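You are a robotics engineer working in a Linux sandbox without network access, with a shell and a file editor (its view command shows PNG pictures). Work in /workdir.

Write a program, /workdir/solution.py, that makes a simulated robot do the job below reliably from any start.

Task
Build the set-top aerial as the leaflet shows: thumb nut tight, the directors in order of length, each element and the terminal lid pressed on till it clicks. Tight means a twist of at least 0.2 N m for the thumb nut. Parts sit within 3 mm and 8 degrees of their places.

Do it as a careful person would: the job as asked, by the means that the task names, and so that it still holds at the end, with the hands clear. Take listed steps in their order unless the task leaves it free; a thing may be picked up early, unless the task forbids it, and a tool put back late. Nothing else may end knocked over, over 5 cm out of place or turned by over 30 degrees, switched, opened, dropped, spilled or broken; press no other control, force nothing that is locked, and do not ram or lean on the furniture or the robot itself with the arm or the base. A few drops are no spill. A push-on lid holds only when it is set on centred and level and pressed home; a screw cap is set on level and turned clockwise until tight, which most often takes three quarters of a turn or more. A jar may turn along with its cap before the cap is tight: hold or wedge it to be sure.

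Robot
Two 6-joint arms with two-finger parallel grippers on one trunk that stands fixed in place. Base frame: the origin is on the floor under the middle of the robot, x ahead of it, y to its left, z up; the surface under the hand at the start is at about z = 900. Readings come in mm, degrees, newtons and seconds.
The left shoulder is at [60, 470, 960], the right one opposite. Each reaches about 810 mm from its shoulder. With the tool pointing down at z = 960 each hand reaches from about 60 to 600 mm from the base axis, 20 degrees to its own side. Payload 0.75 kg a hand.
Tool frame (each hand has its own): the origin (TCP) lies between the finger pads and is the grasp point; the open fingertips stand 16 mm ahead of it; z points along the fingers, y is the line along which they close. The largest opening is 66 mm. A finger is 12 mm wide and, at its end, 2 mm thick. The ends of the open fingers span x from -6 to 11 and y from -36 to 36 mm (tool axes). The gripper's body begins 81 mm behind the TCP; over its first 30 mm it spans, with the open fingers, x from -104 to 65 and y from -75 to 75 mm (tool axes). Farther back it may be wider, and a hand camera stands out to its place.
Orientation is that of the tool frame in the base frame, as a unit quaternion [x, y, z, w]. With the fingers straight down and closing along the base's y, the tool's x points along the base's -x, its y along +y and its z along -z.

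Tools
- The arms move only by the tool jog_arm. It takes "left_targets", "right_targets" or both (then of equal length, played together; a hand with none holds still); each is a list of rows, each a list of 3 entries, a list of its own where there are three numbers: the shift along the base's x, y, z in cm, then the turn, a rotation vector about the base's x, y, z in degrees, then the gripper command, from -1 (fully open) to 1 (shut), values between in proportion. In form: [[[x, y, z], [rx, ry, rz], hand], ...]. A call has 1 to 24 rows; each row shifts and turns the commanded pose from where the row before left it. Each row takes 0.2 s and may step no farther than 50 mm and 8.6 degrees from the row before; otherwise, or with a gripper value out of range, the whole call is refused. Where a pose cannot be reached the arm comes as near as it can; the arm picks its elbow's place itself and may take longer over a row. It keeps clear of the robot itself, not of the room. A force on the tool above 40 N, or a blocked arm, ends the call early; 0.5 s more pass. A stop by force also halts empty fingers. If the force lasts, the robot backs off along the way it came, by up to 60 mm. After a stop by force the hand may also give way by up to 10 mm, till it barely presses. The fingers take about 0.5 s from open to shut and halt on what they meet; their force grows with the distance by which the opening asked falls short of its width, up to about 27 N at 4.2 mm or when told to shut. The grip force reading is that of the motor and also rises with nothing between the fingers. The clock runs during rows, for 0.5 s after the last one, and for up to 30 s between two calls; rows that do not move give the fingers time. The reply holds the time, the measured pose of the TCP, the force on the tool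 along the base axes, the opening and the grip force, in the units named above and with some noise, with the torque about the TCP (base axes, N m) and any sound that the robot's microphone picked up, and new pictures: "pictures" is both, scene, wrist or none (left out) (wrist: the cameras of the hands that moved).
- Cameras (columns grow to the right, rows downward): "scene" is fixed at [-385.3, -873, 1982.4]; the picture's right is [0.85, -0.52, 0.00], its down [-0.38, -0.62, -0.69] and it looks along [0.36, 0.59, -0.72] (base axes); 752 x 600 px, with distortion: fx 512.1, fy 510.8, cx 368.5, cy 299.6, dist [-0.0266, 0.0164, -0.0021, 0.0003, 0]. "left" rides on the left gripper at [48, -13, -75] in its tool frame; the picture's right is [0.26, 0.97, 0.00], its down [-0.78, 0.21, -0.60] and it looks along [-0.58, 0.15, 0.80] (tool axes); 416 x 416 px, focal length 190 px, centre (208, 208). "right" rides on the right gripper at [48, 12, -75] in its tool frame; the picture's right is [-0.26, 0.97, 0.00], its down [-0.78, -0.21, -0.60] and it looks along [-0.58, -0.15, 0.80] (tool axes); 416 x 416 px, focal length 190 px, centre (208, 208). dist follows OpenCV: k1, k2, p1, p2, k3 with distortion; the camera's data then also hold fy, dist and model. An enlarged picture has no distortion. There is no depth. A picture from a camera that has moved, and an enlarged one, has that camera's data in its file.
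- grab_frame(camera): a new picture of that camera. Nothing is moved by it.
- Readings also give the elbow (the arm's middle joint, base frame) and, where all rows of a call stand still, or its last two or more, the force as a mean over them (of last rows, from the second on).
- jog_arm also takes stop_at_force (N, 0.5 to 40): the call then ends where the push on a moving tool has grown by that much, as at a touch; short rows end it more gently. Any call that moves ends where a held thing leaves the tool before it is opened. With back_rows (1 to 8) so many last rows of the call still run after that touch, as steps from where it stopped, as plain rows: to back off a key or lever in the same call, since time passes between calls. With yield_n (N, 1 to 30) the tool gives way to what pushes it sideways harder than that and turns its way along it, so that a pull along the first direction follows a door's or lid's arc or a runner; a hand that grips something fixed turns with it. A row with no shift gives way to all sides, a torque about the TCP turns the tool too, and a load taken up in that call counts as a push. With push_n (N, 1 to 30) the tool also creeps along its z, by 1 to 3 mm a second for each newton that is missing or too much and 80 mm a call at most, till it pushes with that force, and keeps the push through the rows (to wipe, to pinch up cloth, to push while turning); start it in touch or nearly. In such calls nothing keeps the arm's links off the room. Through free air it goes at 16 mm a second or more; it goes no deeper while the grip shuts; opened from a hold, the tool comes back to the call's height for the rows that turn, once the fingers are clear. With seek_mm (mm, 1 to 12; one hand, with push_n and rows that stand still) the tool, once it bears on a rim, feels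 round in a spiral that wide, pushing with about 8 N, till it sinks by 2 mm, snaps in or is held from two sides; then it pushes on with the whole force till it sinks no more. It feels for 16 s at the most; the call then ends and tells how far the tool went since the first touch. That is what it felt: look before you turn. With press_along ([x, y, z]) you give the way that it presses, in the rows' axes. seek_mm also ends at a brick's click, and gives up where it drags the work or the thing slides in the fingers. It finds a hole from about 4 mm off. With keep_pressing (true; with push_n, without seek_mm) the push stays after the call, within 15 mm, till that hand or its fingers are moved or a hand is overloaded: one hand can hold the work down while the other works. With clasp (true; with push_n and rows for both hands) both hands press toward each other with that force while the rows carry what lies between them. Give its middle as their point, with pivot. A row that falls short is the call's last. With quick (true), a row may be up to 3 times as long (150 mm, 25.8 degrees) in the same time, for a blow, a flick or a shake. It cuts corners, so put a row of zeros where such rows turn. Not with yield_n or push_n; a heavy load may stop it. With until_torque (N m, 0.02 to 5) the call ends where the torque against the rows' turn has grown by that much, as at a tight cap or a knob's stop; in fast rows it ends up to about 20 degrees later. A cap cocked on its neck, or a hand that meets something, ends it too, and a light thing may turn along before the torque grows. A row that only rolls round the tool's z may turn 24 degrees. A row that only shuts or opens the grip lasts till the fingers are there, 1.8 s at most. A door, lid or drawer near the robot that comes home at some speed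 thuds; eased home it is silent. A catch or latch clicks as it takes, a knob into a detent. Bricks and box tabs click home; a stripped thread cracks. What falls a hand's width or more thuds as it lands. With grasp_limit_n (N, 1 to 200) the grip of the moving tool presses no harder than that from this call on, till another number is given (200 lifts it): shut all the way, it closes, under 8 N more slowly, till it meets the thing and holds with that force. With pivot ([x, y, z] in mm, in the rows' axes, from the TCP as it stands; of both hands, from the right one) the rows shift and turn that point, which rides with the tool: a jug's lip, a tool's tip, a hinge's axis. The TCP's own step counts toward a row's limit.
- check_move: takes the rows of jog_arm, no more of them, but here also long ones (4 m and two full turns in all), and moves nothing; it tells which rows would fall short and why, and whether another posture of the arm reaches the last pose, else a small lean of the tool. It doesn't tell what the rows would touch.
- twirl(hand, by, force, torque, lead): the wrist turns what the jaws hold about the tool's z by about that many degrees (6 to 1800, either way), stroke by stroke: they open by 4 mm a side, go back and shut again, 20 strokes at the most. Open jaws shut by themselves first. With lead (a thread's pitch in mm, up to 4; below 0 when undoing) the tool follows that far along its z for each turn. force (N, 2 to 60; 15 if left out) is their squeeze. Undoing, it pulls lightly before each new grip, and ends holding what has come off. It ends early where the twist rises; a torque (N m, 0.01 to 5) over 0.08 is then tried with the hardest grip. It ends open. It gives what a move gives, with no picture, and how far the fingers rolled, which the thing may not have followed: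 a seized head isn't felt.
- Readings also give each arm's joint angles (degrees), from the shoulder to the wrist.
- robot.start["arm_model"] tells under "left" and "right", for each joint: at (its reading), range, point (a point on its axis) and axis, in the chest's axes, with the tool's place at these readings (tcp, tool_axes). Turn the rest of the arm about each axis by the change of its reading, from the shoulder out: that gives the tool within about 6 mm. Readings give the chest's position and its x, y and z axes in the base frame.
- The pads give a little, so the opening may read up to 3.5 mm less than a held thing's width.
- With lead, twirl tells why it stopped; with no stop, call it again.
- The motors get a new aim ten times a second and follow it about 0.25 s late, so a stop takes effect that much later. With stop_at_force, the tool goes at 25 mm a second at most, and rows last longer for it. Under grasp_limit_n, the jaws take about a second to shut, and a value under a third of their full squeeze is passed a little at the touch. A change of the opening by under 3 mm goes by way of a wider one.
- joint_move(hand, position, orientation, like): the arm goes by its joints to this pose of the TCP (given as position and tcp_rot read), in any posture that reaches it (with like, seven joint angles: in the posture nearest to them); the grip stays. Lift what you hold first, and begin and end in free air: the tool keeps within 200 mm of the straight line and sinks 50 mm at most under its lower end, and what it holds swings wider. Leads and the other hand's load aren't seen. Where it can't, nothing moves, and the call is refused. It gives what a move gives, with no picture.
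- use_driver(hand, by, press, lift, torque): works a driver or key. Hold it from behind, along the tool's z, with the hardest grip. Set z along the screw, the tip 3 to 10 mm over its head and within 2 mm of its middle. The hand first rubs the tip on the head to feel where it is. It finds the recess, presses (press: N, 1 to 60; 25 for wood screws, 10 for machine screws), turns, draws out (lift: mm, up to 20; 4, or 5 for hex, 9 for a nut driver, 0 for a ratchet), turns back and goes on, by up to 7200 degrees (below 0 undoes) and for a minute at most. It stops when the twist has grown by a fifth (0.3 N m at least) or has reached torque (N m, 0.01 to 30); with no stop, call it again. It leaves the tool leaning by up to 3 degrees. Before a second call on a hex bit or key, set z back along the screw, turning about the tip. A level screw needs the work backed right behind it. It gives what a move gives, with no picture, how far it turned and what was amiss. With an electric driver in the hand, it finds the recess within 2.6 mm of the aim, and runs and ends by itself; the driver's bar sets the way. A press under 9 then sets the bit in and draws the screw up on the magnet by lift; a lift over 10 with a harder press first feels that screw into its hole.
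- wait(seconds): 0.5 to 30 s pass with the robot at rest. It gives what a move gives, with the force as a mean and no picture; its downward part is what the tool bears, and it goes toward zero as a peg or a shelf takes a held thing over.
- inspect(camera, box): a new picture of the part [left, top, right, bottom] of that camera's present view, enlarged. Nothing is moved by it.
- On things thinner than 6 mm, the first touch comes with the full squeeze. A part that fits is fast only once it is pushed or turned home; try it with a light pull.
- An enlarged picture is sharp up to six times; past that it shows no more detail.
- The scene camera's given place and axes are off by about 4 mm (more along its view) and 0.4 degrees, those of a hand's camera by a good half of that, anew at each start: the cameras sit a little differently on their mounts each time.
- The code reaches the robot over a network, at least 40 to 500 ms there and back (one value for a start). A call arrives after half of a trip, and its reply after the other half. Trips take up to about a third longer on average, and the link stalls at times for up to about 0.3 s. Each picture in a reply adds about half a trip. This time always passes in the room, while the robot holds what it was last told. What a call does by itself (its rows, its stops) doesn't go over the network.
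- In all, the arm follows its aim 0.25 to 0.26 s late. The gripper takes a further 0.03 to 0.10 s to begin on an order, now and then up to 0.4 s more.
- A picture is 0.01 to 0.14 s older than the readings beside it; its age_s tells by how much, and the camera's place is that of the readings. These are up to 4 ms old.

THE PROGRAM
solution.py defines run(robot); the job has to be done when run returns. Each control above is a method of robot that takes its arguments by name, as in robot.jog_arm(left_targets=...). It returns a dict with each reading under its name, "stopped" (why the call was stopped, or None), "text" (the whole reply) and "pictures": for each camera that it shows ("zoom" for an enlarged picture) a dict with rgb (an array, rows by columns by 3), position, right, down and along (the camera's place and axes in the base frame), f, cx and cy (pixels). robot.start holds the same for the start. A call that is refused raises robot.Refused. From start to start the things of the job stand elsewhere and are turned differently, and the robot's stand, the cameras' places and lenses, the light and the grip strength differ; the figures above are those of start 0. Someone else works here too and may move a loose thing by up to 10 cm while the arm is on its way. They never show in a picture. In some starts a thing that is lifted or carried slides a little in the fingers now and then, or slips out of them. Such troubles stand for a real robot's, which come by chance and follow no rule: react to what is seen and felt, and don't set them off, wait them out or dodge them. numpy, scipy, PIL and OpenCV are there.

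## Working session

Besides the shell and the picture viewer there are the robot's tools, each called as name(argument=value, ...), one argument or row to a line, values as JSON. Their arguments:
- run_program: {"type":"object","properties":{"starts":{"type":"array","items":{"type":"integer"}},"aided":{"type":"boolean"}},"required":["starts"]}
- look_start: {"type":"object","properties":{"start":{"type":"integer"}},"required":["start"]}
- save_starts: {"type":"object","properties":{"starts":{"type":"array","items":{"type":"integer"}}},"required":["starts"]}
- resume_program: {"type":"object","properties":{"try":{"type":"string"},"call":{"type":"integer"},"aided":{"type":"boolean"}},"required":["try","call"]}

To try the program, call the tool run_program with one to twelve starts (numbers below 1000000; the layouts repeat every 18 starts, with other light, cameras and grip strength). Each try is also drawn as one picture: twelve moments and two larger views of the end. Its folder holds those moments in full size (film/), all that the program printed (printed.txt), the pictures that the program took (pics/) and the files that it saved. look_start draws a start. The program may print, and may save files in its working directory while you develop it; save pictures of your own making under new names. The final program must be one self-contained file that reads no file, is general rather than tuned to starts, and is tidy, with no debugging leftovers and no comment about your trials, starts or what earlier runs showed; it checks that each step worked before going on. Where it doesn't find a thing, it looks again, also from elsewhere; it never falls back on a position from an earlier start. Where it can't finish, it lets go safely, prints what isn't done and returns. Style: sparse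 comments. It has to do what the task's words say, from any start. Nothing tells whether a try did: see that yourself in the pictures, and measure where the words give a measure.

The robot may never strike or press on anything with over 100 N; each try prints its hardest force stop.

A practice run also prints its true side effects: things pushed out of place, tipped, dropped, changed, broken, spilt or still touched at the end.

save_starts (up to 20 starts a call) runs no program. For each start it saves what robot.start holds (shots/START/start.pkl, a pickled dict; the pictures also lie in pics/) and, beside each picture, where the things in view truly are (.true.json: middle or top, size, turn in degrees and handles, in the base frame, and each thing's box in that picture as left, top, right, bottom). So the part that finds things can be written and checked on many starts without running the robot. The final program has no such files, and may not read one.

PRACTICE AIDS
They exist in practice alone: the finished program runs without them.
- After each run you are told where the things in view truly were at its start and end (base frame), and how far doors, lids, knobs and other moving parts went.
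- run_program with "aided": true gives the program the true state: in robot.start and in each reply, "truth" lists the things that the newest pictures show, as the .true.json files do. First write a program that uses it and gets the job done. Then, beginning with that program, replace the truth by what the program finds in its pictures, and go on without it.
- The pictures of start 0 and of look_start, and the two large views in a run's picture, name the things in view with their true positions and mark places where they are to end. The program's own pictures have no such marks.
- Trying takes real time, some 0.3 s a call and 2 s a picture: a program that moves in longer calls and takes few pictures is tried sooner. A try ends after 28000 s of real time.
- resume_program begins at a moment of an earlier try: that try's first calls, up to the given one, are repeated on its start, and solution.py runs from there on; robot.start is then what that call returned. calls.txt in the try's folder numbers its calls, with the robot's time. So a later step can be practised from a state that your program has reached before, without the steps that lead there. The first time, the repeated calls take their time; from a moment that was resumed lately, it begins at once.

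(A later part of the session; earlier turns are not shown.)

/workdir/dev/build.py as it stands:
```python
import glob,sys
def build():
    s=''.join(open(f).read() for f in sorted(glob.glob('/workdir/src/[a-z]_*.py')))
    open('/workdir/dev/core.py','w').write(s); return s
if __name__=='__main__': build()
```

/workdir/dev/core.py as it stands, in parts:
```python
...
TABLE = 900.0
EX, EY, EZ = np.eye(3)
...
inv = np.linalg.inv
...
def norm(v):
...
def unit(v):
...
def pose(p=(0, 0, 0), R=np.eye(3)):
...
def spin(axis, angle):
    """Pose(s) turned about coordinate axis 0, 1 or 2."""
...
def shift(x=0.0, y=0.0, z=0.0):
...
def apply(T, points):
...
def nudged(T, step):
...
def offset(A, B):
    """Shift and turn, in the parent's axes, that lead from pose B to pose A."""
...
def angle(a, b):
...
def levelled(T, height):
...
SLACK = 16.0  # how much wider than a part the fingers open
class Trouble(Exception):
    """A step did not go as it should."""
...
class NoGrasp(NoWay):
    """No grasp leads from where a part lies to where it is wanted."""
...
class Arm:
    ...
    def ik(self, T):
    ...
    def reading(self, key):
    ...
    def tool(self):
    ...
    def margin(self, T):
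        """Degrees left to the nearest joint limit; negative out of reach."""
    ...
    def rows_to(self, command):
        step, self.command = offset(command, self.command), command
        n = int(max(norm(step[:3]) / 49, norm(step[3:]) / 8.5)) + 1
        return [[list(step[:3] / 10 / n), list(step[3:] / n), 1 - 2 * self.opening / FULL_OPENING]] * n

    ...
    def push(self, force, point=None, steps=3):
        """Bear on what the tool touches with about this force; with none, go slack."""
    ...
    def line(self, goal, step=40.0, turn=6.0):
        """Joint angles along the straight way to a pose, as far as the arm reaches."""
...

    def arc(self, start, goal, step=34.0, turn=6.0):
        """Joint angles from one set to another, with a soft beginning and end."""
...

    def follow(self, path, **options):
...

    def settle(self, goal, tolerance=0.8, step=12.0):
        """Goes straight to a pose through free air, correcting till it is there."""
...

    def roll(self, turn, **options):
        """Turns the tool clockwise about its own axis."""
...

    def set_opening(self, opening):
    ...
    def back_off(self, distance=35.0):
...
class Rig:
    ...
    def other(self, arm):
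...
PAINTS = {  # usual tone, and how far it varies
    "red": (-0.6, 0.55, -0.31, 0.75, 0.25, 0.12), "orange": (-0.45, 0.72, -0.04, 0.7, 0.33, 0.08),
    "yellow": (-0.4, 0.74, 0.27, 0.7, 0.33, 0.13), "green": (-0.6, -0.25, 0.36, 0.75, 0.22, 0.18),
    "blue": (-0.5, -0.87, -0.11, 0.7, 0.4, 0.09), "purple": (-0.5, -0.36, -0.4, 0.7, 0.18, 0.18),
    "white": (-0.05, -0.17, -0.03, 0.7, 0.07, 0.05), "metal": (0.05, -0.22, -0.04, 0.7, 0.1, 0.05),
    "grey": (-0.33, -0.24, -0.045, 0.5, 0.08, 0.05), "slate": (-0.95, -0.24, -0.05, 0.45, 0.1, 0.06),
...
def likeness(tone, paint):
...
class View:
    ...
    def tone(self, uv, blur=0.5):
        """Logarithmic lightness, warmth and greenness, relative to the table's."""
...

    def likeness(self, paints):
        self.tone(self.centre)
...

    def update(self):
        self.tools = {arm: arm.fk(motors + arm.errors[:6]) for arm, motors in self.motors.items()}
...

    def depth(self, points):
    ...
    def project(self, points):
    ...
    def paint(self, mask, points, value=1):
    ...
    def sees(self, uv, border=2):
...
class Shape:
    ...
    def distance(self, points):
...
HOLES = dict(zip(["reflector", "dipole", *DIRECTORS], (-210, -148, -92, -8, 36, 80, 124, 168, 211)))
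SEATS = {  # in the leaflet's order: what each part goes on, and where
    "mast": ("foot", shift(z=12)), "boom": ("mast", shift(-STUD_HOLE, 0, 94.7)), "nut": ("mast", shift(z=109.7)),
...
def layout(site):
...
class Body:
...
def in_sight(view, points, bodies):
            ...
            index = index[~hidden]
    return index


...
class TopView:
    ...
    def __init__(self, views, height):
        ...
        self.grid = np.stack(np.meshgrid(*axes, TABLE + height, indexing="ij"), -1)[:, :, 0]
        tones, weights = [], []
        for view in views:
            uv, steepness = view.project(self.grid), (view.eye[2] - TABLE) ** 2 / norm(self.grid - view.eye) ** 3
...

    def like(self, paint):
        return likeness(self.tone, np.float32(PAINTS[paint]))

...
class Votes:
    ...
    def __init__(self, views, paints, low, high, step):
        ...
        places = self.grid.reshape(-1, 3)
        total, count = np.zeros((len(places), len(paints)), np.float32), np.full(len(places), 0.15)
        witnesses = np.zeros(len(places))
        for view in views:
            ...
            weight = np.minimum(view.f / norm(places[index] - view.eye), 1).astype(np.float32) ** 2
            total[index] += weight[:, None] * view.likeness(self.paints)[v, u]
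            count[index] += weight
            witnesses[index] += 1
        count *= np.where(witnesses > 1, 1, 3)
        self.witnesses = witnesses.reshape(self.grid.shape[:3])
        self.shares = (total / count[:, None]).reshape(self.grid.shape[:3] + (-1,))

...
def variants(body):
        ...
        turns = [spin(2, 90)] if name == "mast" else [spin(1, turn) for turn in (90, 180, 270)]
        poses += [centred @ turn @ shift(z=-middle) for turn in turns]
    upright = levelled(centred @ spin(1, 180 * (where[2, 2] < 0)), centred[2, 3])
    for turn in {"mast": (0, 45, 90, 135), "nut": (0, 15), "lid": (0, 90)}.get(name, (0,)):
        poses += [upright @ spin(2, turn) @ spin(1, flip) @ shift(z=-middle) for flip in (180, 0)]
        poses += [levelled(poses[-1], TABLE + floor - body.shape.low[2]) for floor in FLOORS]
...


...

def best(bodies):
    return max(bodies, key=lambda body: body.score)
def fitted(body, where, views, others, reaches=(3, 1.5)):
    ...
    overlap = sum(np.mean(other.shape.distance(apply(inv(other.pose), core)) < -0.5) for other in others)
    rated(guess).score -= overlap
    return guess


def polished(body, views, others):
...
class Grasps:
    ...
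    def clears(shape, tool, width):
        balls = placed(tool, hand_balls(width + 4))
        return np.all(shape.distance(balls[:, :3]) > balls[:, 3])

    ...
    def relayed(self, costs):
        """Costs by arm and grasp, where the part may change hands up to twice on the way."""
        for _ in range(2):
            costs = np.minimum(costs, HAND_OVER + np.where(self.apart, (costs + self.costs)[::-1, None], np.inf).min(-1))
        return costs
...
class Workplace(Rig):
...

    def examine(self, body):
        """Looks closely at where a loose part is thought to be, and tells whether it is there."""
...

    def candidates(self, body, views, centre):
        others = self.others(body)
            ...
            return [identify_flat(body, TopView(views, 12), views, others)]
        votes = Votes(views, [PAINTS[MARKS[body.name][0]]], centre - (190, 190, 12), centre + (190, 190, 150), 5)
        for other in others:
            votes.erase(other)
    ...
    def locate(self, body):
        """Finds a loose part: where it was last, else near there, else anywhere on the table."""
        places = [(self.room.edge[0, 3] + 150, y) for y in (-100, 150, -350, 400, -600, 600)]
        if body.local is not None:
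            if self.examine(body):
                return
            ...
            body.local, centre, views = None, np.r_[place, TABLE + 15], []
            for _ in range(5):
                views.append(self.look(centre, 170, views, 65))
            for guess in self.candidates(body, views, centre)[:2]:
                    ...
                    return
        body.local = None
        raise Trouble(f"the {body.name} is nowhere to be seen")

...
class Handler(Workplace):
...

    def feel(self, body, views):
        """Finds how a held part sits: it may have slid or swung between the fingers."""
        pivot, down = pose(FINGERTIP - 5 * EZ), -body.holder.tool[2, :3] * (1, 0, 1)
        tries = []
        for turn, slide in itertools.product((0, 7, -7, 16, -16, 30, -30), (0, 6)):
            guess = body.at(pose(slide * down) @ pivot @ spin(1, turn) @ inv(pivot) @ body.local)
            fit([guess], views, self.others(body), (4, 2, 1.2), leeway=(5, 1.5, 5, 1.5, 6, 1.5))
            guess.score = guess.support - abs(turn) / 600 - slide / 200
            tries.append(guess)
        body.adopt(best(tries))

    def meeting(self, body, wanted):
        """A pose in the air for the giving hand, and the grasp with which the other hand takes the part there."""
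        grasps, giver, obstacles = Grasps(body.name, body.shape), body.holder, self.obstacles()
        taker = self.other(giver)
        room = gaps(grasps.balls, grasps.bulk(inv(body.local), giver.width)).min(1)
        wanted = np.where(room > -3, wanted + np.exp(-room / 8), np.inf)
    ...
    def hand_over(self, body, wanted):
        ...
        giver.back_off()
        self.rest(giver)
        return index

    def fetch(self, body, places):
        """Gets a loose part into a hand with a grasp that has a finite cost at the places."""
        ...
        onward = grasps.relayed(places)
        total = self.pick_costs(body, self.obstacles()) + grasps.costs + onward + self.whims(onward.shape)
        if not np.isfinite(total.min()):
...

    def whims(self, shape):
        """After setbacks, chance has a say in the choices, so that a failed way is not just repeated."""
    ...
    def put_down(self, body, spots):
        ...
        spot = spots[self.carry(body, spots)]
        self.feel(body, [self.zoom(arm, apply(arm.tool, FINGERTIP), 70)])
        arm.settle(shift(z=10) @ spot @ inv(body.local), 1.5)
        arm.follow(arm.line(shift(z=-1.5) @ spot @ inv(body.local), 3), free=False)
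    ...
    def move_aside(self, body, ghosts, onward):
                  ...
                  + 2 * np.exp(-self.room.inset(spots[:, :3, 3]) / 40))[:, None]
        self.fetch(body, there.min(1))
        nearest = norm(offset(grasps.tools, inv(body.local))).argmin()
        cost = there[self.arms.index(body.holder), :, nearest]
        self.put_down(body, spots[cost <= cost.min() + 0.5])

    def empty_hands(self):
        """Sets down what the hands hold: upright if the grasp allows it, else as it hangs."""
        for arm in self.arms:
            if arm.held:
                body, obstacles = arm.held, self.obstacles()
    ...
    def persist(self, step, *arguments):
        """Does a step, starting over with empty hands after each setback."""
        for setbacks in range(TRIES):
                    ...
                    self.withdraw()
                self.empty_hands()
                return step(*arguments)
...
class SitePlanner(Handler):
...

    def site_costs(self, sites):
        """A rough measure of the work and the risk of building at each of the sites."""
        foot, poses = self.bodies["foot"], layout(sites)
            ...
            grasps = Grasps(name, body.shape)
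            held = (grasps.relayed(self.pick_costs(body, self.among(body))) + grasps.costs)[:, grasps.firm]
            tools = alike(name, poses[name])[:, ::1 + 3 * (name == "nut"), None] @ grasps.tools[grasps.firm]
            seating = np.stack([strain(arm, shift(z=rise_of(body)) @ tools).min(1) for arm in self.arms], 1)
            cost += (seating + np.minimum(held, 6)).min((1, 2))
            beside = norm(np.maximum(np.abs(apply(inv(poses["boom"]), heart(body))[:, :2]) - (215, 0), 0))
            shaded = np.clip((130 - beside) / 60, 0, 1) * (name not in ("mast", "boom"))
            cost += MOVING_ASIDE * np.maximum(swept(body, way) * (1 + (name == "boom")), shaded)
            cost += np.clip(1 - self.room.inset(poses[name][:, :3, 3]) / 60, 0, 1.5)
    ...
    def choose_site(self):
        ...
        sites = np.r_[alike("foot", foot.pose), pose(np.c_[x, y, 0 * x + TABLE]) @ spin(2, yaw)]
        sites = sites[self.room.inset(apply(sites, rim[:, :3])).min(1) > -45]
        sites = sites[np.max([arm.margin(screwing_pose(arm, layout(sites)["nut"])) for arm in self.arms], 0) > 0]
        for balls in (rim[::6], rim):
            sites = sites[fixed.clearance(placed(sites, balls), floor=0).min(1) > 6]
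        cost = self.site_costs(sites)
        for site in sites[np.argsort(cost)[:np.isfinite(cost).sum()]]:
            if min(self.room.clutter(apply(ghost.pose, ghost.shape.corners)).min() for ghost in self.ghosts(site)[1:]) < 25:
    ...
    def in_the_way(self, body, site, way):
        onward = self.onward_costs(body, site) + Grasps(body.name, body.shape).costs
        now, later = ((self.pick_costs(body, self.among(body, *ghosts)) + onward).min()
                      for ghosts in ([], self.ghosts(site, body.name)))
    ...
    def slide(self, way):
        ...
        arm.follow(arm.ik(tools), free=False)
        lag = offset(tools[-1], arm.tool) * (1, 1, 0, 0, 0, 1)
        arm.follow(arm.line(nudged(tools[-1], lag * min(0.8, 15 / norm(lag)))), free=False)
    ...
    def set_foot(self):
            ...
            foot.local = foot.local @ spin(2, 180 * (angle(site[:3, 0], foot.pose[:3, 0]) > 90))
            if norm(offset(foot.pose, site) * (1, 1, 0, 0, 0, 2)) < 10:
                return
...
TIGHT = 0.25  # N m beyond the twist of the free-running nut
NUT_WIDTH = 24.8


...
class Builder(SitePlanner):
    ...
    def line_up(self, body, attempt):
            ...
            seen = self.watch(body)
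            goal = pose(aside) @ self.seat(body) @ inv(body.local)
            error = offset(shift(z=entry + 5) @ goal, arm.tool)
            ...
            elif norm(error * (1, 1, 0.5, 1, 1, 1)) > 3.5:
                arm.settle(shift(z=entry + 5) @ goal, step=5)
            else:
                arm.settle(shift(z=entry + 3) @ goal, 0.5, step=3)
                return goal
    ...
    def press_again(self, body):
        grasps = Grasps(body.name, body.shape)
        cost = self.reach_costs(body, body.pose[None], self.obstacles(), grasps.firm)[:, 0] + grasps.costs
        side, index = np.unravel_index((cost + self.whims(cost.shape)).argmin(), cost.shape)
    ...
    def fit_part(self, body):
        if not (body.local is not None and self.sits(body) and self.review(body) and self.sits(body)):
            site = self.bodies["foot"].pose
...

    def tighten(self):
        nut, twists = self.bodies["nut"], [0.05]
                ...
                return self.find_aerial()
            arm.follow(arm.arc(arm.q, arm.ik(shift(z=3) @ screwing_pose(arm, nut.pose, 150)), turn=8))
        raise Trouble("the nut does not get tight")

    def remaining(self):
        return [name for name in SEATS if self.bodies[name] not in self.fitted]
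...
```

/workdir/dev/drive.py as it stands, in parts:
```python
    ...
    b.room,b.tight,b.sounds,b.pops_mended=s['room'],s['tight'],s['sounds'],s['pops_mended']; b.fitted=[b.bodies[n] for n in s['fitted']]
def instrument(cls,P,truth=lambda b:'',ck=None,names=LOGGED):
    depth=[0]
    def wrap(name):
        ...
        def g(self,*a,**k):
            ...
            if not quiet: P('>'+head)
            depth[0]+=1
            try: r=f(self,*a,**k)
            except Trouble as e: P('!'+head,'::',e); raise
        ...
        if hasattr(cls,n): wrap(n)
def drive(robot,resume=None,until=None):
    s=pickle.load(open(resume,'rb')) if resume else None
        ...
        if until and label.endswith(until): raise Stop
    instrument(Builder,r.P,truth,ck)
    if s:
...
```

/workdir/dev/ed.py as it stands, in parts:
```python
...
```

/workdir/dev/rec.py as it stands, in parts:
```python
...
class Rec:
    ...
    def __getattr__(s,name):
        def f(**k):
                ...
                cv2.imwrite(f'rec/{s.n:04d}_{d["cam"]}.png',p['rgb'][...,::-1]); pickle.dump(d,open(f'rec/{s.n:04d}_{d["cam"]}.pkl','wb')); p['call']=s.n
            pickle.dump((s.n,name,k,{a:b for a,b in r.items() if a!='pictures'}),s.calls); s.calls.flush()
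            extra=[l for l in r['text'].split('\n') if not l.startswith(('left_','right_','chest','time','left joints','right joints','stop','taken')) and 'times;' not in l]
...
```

View /workdir/tmp/a.png

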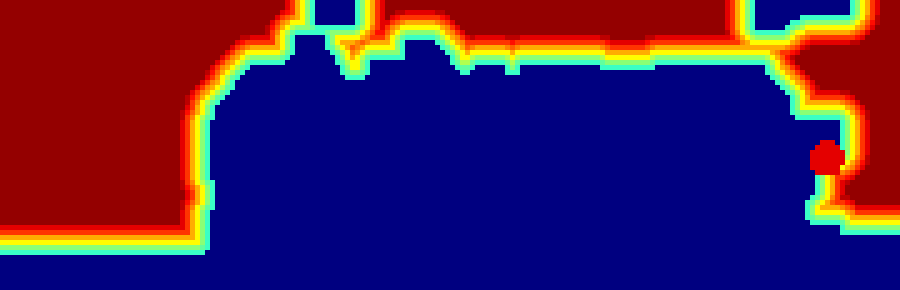

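```bash
cd /workdir/dev; python - <<'E'
from ed import *
# grasps
sub('''        balls = placed(tool, hand_balls(width + 4))
        return np.all(shape.distance(balls[:, :3]) > balls[:, 3])''','''        way = tool @ pose(np.outer((0, 10, 22, 35), -EZ))
        balls = np.r_[placed(tool[None], hand_balls(width + 4)), placed(way, hand_balls(width + SLACK))]
        return np.all(shape.distance(balls[..., :3]) > balls[..., 3])''')
sub('self.pick_costs(body, self.obstacles()) + grasps.costs + onward','self.pick_costs(body, self.obstacles(body)) + grasps.costs + onward')
sub('self.among(body, *ghosts))','self.among(*ghosts))')
sub('body.pose[None], self.obstacles(), grasps.firm)','body.pose[None], self.obstacles(body), grasps.firm)')
# settle
cut('    def settle(self','    def roll(','''    def settle(self, goal, tolerance=1.0, step=12.0):
        """Goes straight to a pose through free air, correcting till it is there."""
        for attempt in range(3):
            self.follow(self.line(goal, step))
            error = norm(offset(self.tool, goal)[:3] * (1, 1, 0.6))
            if error < tolerance:
                return
            if attempt and error > 4:
                raise Trouble(f"the {self.name} hand is held up")

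''')
# memory
cut('        tones, weights = [], []\n','    def like(','''        strips = [self.merge(views, strip) for strip in np.array_split(self.grid, 20)]
        self.tone, self.bare = map(np.concatenate, zip(*strips))

    @staticmethod
    def merge(views, grid):
        """The cells' tones, and how much they look like bare table."""
        tones, weights = [], []
        for view in views:
            uv, steepness = view.project(grid), (view.eye[2] - TABLE) ** 2 / norm(grid - view.eye) ** 3
            tones.append(view.tone(uv))
            weights.append(view.sees(uv) * (view.depth(grid) > 20) * steepness)
        tones, weights = np.array(tones), np.array(weights)
        order = np.argsort(tones[..., 0], 0)
        total = np.cumsum(np.take_along_axis(weights, order, 0), 0)
        median = np.take_along_axis(order, (total >= total[-1] / 2).argmax(0)[None], 0)
        return (np.take_along_axis(tones, median[..., None], 0)[0] * (total[-1] > 0)[..., None],
                np.sum(weights * likeness(tones, np.float32(PAINTS["table"])), 0) / (total[-1] + 1e-9))

''')
cut('    def likeness(self, paints):','    def update(','''    def likeness(self, paint):
        self.tone(self.centre)
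        scaling = np.c_[np.eye(3), -paint[:3] - self.arm.table_tone] / paint[3:, None]
        return 1 / (1 + cv2.transform(cv2.transform(self.tones[0], scaling) ** 2, np.ones((1, 3))) ** 2)

''')
sub('''        total, count = np.zeros((len(places), len(paints)), np.float32), np.full(len(places), 0.15)
        witnesses = np.zeros(len(places))''','''        total, count = np.zeros((len(paints), len(places)), np.float32), np.full(len(places), 0.15, np.float32)
        witnesses = np.zeros(len(places), np.uint8)''')
sub('''            total[index] += weight[:, None] * view.likeness(self.paints)[v, u]
''','''            for share, paint in zip(total, self.paints):
                share[index] += weight * view.likeness(paint)[v, u]
''')
sub('''        count *= np.where(witnesses > 1, 1, 3)
''','''        total /= count * np.where(witnesses > 1, 1, 3)
''')
sub('(total / count[:, None]).reshape(','total.T.reshape(')
sub('''    def site_costs(self, sites):
        """A rough measure of the work and the risk of building at each of the sites."""''','''    def site_costs(self, sites, holding):
        """A rough measure of the work and the risk of building at each site, given the costs of holding the parts."""''')
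sub('''            held = (grasps.relayed(self.pick_costs(body, self.among(body))) + grasps.costs)[:, grasps.firm]
''','')
sub('(seating + np.minimum(held, 6)).min((1, 2))','(seating + np.minimum(holding[name] + grasps.costs, 9)[:, grasps.firm]).min((1, 2))')
sub('np.maximum(swept(body, way) * (1 + (name == "boom")), shaded)','np.maximum(swept(body, way), shaded) * {"boom": 2, "reflector": 5}.get(name, 1)')
sub('''        cost = self.site_costs(sites)
''','''        holding = {name: Grasps(name, self.bodies[name].shape).relayed(self.pick_costs(self.bodies[name], fixed))
                   for name in SEATS}
        cost = np.concatenate([[], *(self.site_costs(sites[i:i + 200], holding) for i in range(0, len(sites), 200))])
''')
sub('''        sites = sites[self.room.inset(apply(sites, rim[:, :3])).min(1) > -45]
        sites = sites[np.max([arm.margin(screwing_pose(arm, layout(sites)["nut"])) for arm in self.arms], 0) > 0]
''','''        nuts = sites @ layout(np.eye(4))["nut"]
        sites = sites[np.max([arm.margin(screwing_pose(arm, nuts)) for arm in self.arms], 0) > 0]
''')
sub('''            sites = sites[fixed.clearance(placed(sites, balls), floor=0).min(1) > 6]
''','''            sites = sites[self.room.inset(apply(sites, balls[:, :3])).min(1) > -45]
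            sites = sites[fixed.clearance(placed(sites, balls), floor=0).min(1) > 6]
''')
sub('for balls in (rim[::6], rim):','for balls in (rim[::16], rim[::4], rim):')
# boom holes, reflector variants
sub('''def best(bodies):''','''def holes_shown(boom, views):
    """From -1 to 1: whether the boom's holes show as dark spots in the views that face their side."""
    holes, dark = apply(boom.pose, [(x, 0, 15) for x in HOLES.values()]), []
    for view in views:
        spots = view.project(holes + np.outer((0, -8, 8), boom.pose[:3, 0])[:, None])
        light = view.tone(spots)[..., 0]
        seen = view.sees(spots).all(0) & (angle(view.eye - holes, boom.pose[:3, 2]) < 72)
        dark += list((light[1:].min(0) - light[0])[seen] > 0.08)
    return (2 * sum(dark) - len(dark)) / (len(dark) + 2)


def best(bodies):''')
sub('''    rated(guess).score -= overlap
''','''    rated(guess).score -= overlap
    if body.name == "boom":
        guess.score += 0.3 * holes_shown(guess, views) + 0.15 * (guess.local[2, 2] > 0.9)
''')
sub('''        poses += [centred @ turn @ shift(z=-middle) for turn in turns]
''','''        poses += [centred @ turn @ shift(z=-middle) for turn in turns]
    if name == "reflector":
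        poses += [where @ shift(z=rung) for where in poses[:3:2] for rung in (-28, 28)]
''')
# locate
cut('    def examine(self, body):','    def candidates(','''    def examine(self, body, earlier):
        """Looks closely at where a loose part is thought to be, and tells whether it is there."""
        radius, views = np.clip(norm(body.shape.high) + 12, 40, 240 if body.name in FLAT else 100), []
        for _ in range(2):
            views.append(self.look(body.middle, radius, views, subjects=[body]))
        earlier += views
        others, tries = self.others(body), [body]
        for guess in tries:
            guess = polished(guess, views, others)
            if min(guess.score, guess.support) > SURE + 0.1 * (len(earlier) > 2 or norm(guess.middle - body.middle) > 6):
                body.adopt(guess)
                return True
            if len(tries) == 1 and body.name in MARKS:
                tries += self.candidates(body, earlier, heart(body), 60)[:1]
        return False

''')
sub('def candidates(self, body, views, centre):','def candidates(self, body, views, centre, radius):')
sub('''        votes = Votes(views, [PAINTS[MARKS[body.name][0]]], centre - (190, 190, 12), centre + (190, 190, 150), 5)
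''','''        low, high = np.r_[centre[:2] - radius, TABLE + 3], np.r_[centre[:2] + radius, TABLE + 165]
        votes = Votes(views, [PAINTS[MARKS[body.name][0]]], low, high, 5)
''')
cut('        places = [(self.room.edge[0, 3] + 150','        body.local = None\n        raise','''        views, places = [], [(self.room.edge[0, 3] + 130, y) for y in (-100, 150, -350, 400, -600, 600)]
        if body.local is not None:
            if self.examine(body, views):
                return
            places = [body.middle[:2]] * 2 + sorted(places, key=lambda place: norm(place - body.middle[:2]))
        for place in places:
            body.local, centre, views = None, np.r_[place, TABLE + 15], views[-12:]
            for count in range(4):
                views.append(self.look(centre, 190, views[len(views) - count:], 65))
            for guess in self.candidates(body, views, centre, 230)[:2]:
                body.adopt(guess)
                if guess.score > 0.35 and self.examine(body, views):
                    return
''')
# feel
cut('    def feel(self, body, views):','    def meeting(','''    def feel(self, body, views):
        """Finds how a held part sits: it may have slid or swung between the fingers."""
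        pivot, down = pose(FINGERTIP - 5 * EZ), unit(-body.holder.tool[2, :3] * (1, 0, 1) + 0.3 * EZ)
        tries = []
        for turns, slides in (((0, 7, -7, 16, -16), (0, 6, 12)), (np.r_[-84:-20:12, 24:90:12], (0, 7))):
            for turn, slide in itertools.product(turns, slides):
                guess = body.at(pose(slide * down) @ pivot @ spin(1, turn) @ inv(pivot) @ body.local)
                fit([guess], views, self.others(body), (4, 2, 1.2), leeway=(5, 1.5, 5, 1.5, 3 * len(views), 1.5))
                change = offset(guess.local @ inv(body.local) @ pivot, pivot) * (1.5, 1.5, 1.5, 1, 1, 1)
                guess.score = guess.support - min(norm(change) / 90, 0.25) / len(views) ** 2
                tries.append(guess)
            if best(tries).support > SURE or len(views) < 2:
                break
        body.adopt(best(tries))

''')
sub('''        self.rest(giver)
        return index
''','''        self.rest(giver)
''')
cut('    def fetch(self','    def whims(','''    def pick_up(self, body, onward):
        grasps = Grasps(body.name, body.shape)
        total = self.pick_costs(body, self.obstacles(body)) + onward
        if not np.isfinite(total.min()):
            raise NoGrasp(f"no grasp serves for the {body.name}")
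        side, index = np.unravel_index(total.argmin(), total.shape)
        arm = self.arms[side]
        self.grip(arm, body, grasps.tools[index], grasps.widths[index])
        arm.follow(arm.line(shift(z=rise_of(body) + 4) @ arm.tool, 8))
        return index

    def fetch(self, body, places):
        """Takes a fresh grasp of a part, one with a finite cost at the places, and returns its index."""
        grasps = Grasps(body.name, body.shape)
        onward = grasps.relayed(places)
        wanted = onward + grasps.costs + self.whims(onward.shape)
        index = None if body.holder else self.pick_up(body, wanted)
        while True:
            side = self.arms.index(body.holder)
            if index is not None and places[side, index] <= onward[side, index]:
                return index
            index = self.hand_over(body, wanted[1 - side])

''')
sub('''        self.rest(giver)
''','''        return index
''')
sub('''        self.fetch(body, there.min(1))
        nearest = norm(offset(grasps.tools, inv(body.local))).argmin()
        cost = there[self.arms.index(body.holder), :, nearest]
''','''        index = self.fetch(body, there.min(1))
        cost = there[self.arms.index(body.holder), :, index]
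''')
sub('''        self.feel(body, [self.zoom(arm, apply(arm.tool, FINGERTIP), 70)])
        arm.settle(shift(z=10)''','''        self.feel(body, [self.zoom(arm, apply(arm.tool, FINGERTIP), 80)])
        arm.settle(shift(z=10)''')
sub('''    def empty_hands(self):
        """Sets down what the hands hold: upright if the grasp allows it, else as it hangs."""
        for arm in self.arms:
            if arm.held:''','''    def empty_hands(self, keep):
        """Sets down what the hands hold: upright if the grasp allows it, else as it hangs."""
        for arm in self.arms:
            if arm.held and not any(arm.held is thing for thing in keep):''')
sub('"""Does a step, starting over with empty hands after each setback."""','"""Does a step, starting over after each setback, and after every other one with empty hands."""')
sub('self.empty_hands()','self.empty_hands(arguments if setbacks % 2 else ())')
sub('''        """Finds a loose part: where it was last, else near there, else anywhere on the table."""
''','''        """Finds a loose part: where it was last, else near there, else anywhere on the table."""
        if body.holder:
            return
''')
sub('if not (body.local is not None and self.sits(body) and self.review(body) and self.sits(body)):','if body.holder or body.local is None or not (self.sits(body) and self.review(body) and self.sits(body)):')
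# slide
cut('        lag = offset(tools[-1], arm.tool)','        for _ in range(2):\n            arm.push((0, 0, 0))','''        aim = tools[-1]
        for _ in range(4):
            lag = offset(tools[-1], arm.tool) * (1, 1, 0, 0, 0, 1)
            aim = nudged(aim, lag * min(0.9, 12 / norm(lag)))
            if norm(lag) > 4:
                arm.follow(arm.line(aim)[-1:], free=False)
''')
sub('if norm(offset(foot.pose, site) * (1, 1, 0, 0, 0, 2)) < 10:','if norm(offset(foot.pose, site) * (1, 1, 0, 0, 0, 2)) < 8 + 4 * slides:')
sub('''        for _ in range(5):
            self.locate(foot)''','''        for slides in range(6):
            self.locate(foot)''')
sub('goal = pose(aside) @ self.seat(body) @ inv(body.local)','goal = pose(aside - entry * EZ) @ self.seat(body) @ shift(z=entry) @ inv(body.local)')
sub('arm.settle(shift(z=entry + 3) @ goal, 0.5, step=3)','arm.settle(shift(z=entry + 3) @ goal, 0.7, step=3)')
sub('arm.settle(shift(z=entry + 5) @ goal, step=5)','arm.settle(shift(z=entry + 5) @ goal, 2, step=5)')
# tighten
cut('    def tighten(self):','    def remaining(','''    def stroke(self, arm, twists):
        """Grips the nut and turns it as far as the wrist goes, or till it is tight."""
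        arm.set_opening(0)
        for _ in range(2):
            if abs(arm.width - NUT_WIDTH) > 3:
                raise Trouble("the fingers have no hold on the nut")
            if arm.roll(STROKE / 2, until_torque=0.11)["stopped"] or arm.reading("moment")[2] > np.median(twists) + 0.1:
                self.tight = self.twist_home(arm, np.median(twists)) and abs(arm.width - NUT_WIDTH) < 3
                break
            twists.append(arm.reading("moment")[2])
        arm.set_opening(NUT_WIDTH + SLACK)

    def tighten(self):
        nut, twists = self.bodies["nut"], [0.05]
        arm = min(self.arms, key=lambda arm: strain(arm, screwing_pose(arm, nut.pose)))
        arm.opening = NUT_WIDTH + SLACK
        self.move(arm, shift(z=18) @ screwing_pose(arm, nut.pose, 150))
        for strokes in range(16):
            if strokes % 3 == 0:
                own = self.zoom(arm, nut.middle, 30)
                nut.local = levelled(nut.local, nut.local[2, 3])
                if not self.track(nut, [own, self.look(nut.middle, 40, [own], 25, [nut], [self.other(arm)])]):
                    raise Trouble("the nut is not where it was")
            arm.settle(screwing_pose(arm, nut.pose, 150), 1.5, step=5)
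            self.stroke(arm, twists)
            if self.tight:
                arm.back_off(22)
                return self.find_aerial()
            nut.local[2, 3] = max(nut.local[2, 3] - PITCH * STROKE / 360, self.seat(nut)[2, 3])
            arm.follow(arm.arc(arm.q, arm.ik(shift(z=2) @ screwing_pose(arm, nut.pose, 150)), turn=8))
        raise Trouble("the nut does not get tight")

''')
sub('NUT_WIDTH = 24.8\n','NUT_WIDTH, PITCH, STROKE = 24.8, 1.0, 280\n')
sub('''        n = int(max(norm(step[:3]) / 49, norm(step[3:]) / 8.5)) + 1''','''        n = int(max(norm(step[:3]) / 49, norm(step[3:]) / 8.5)) + 1''')
sub('def arc(self, start, goal, step=34.0, turn=6.0):','def arc(self, start, goal, step=32.0, turn=5.6):')
sub('screwing_pose(arm, nut.pose, 150)), turn=8))','screwing_pose(arm, nut.pose, 150))))')
s=open('drive.py').read()
s=s.replace("            depth[0]+=1\n","            if case and name in('feel','track','examine','locate','grip'): case(self,name,a)\n            depth[0]+=1\n").replace("ck=None,names=LOGGED)","ck=None,names=LOGGED,case=None)")
s=s.replace("    instrument(Builder,r.P,truth,ck)","""    cases=open('cases.pkl','wb')
    def case(b,name,a):
        pickle.dump((r.n,name,[x.name if hasattr(x,'name') else [v.n for v in x] if isinstance(x,list) else x for x in a],{**state(b),'room':None},{k:v for k,v in r.last.items() if k not in('pictures','arm_model','text')},dict(known)),cases); cases.flush()
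        if time.time()-r.t0>LIMIT: print('CUT'); raise Stop
    instrument(Builder,r.P,truth,ck,case=case)""").replace("def drive(","LIMIT=2700\ndef drive(")
open('drive.py','w').write(s)
s=open('rec.py').read().replace("{a:b for a,b in r.items() if a!='pictures'}),s.calls)","{'real':time.time()-t,**{a:b for a,b in r.items() if a!='pictures'}}),s.calls)"); open('rec.py','w').write(s)
E
(python mock.py 0 & python mock.py 1; wait); cat > t_mem.py <<'E'
from off import *
import resource,drive
run='/workdir/runs/021_start0'; b=Builder(Fake(pickle.load(open(run+'/start.pkl','rb')))); m=lambda t:print(t,resource.getrusage(0).ru_maxrss>>10,round(time.process_time())); m('init')
b.sweep=lambda:views_of(run,b,None,0,43); b.locate=lambda x:0
for c in (Calibration,TopView,Room):
    def w(f,n):
        def g(*a,**k): m('>'+n); r=f(*a,**k); m(n); return r
        return g
    c.__init__=w(c.__init__,c.__name__)
Calibration.refine=w(Calibration.refine,'refine')
b.survey(); print([round(float(x.support),2) for x in b.bodies.values()])
E
python t_mem.py
```

```text
0 ok calls 360 pics 128 time 1050 cpu 57 mem 246 (425.0 -120.0 900.0 y60 t0.2) again::0 **:0 hand_over:red,ora,gre,whi move_aside:blu
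1 ok calls 395 pics 140 time 1134 cpu 64 mem 246 (395.0 -120.0 900.0 y45 t0.1) again::0 **:0 hand_over:red,yel,yel,gre,gre move_aside:blu,mas,nut
init 118 1
>Calibration 130 2
Calibration 265 10
>TopView 265 10
TopView 265 11
>TopView 265 11
TopView 268 12
>refine 388 56
refine 388 59
>Room 388 59
Room 388 60
[0.46, 0.35, 0.52, 0.61, 0.65, 0.61, 0.56, 0.48, 0.51, 0.67, 0.62, 0.48, 0.59, 0.65, 0.67, 0.68]
```

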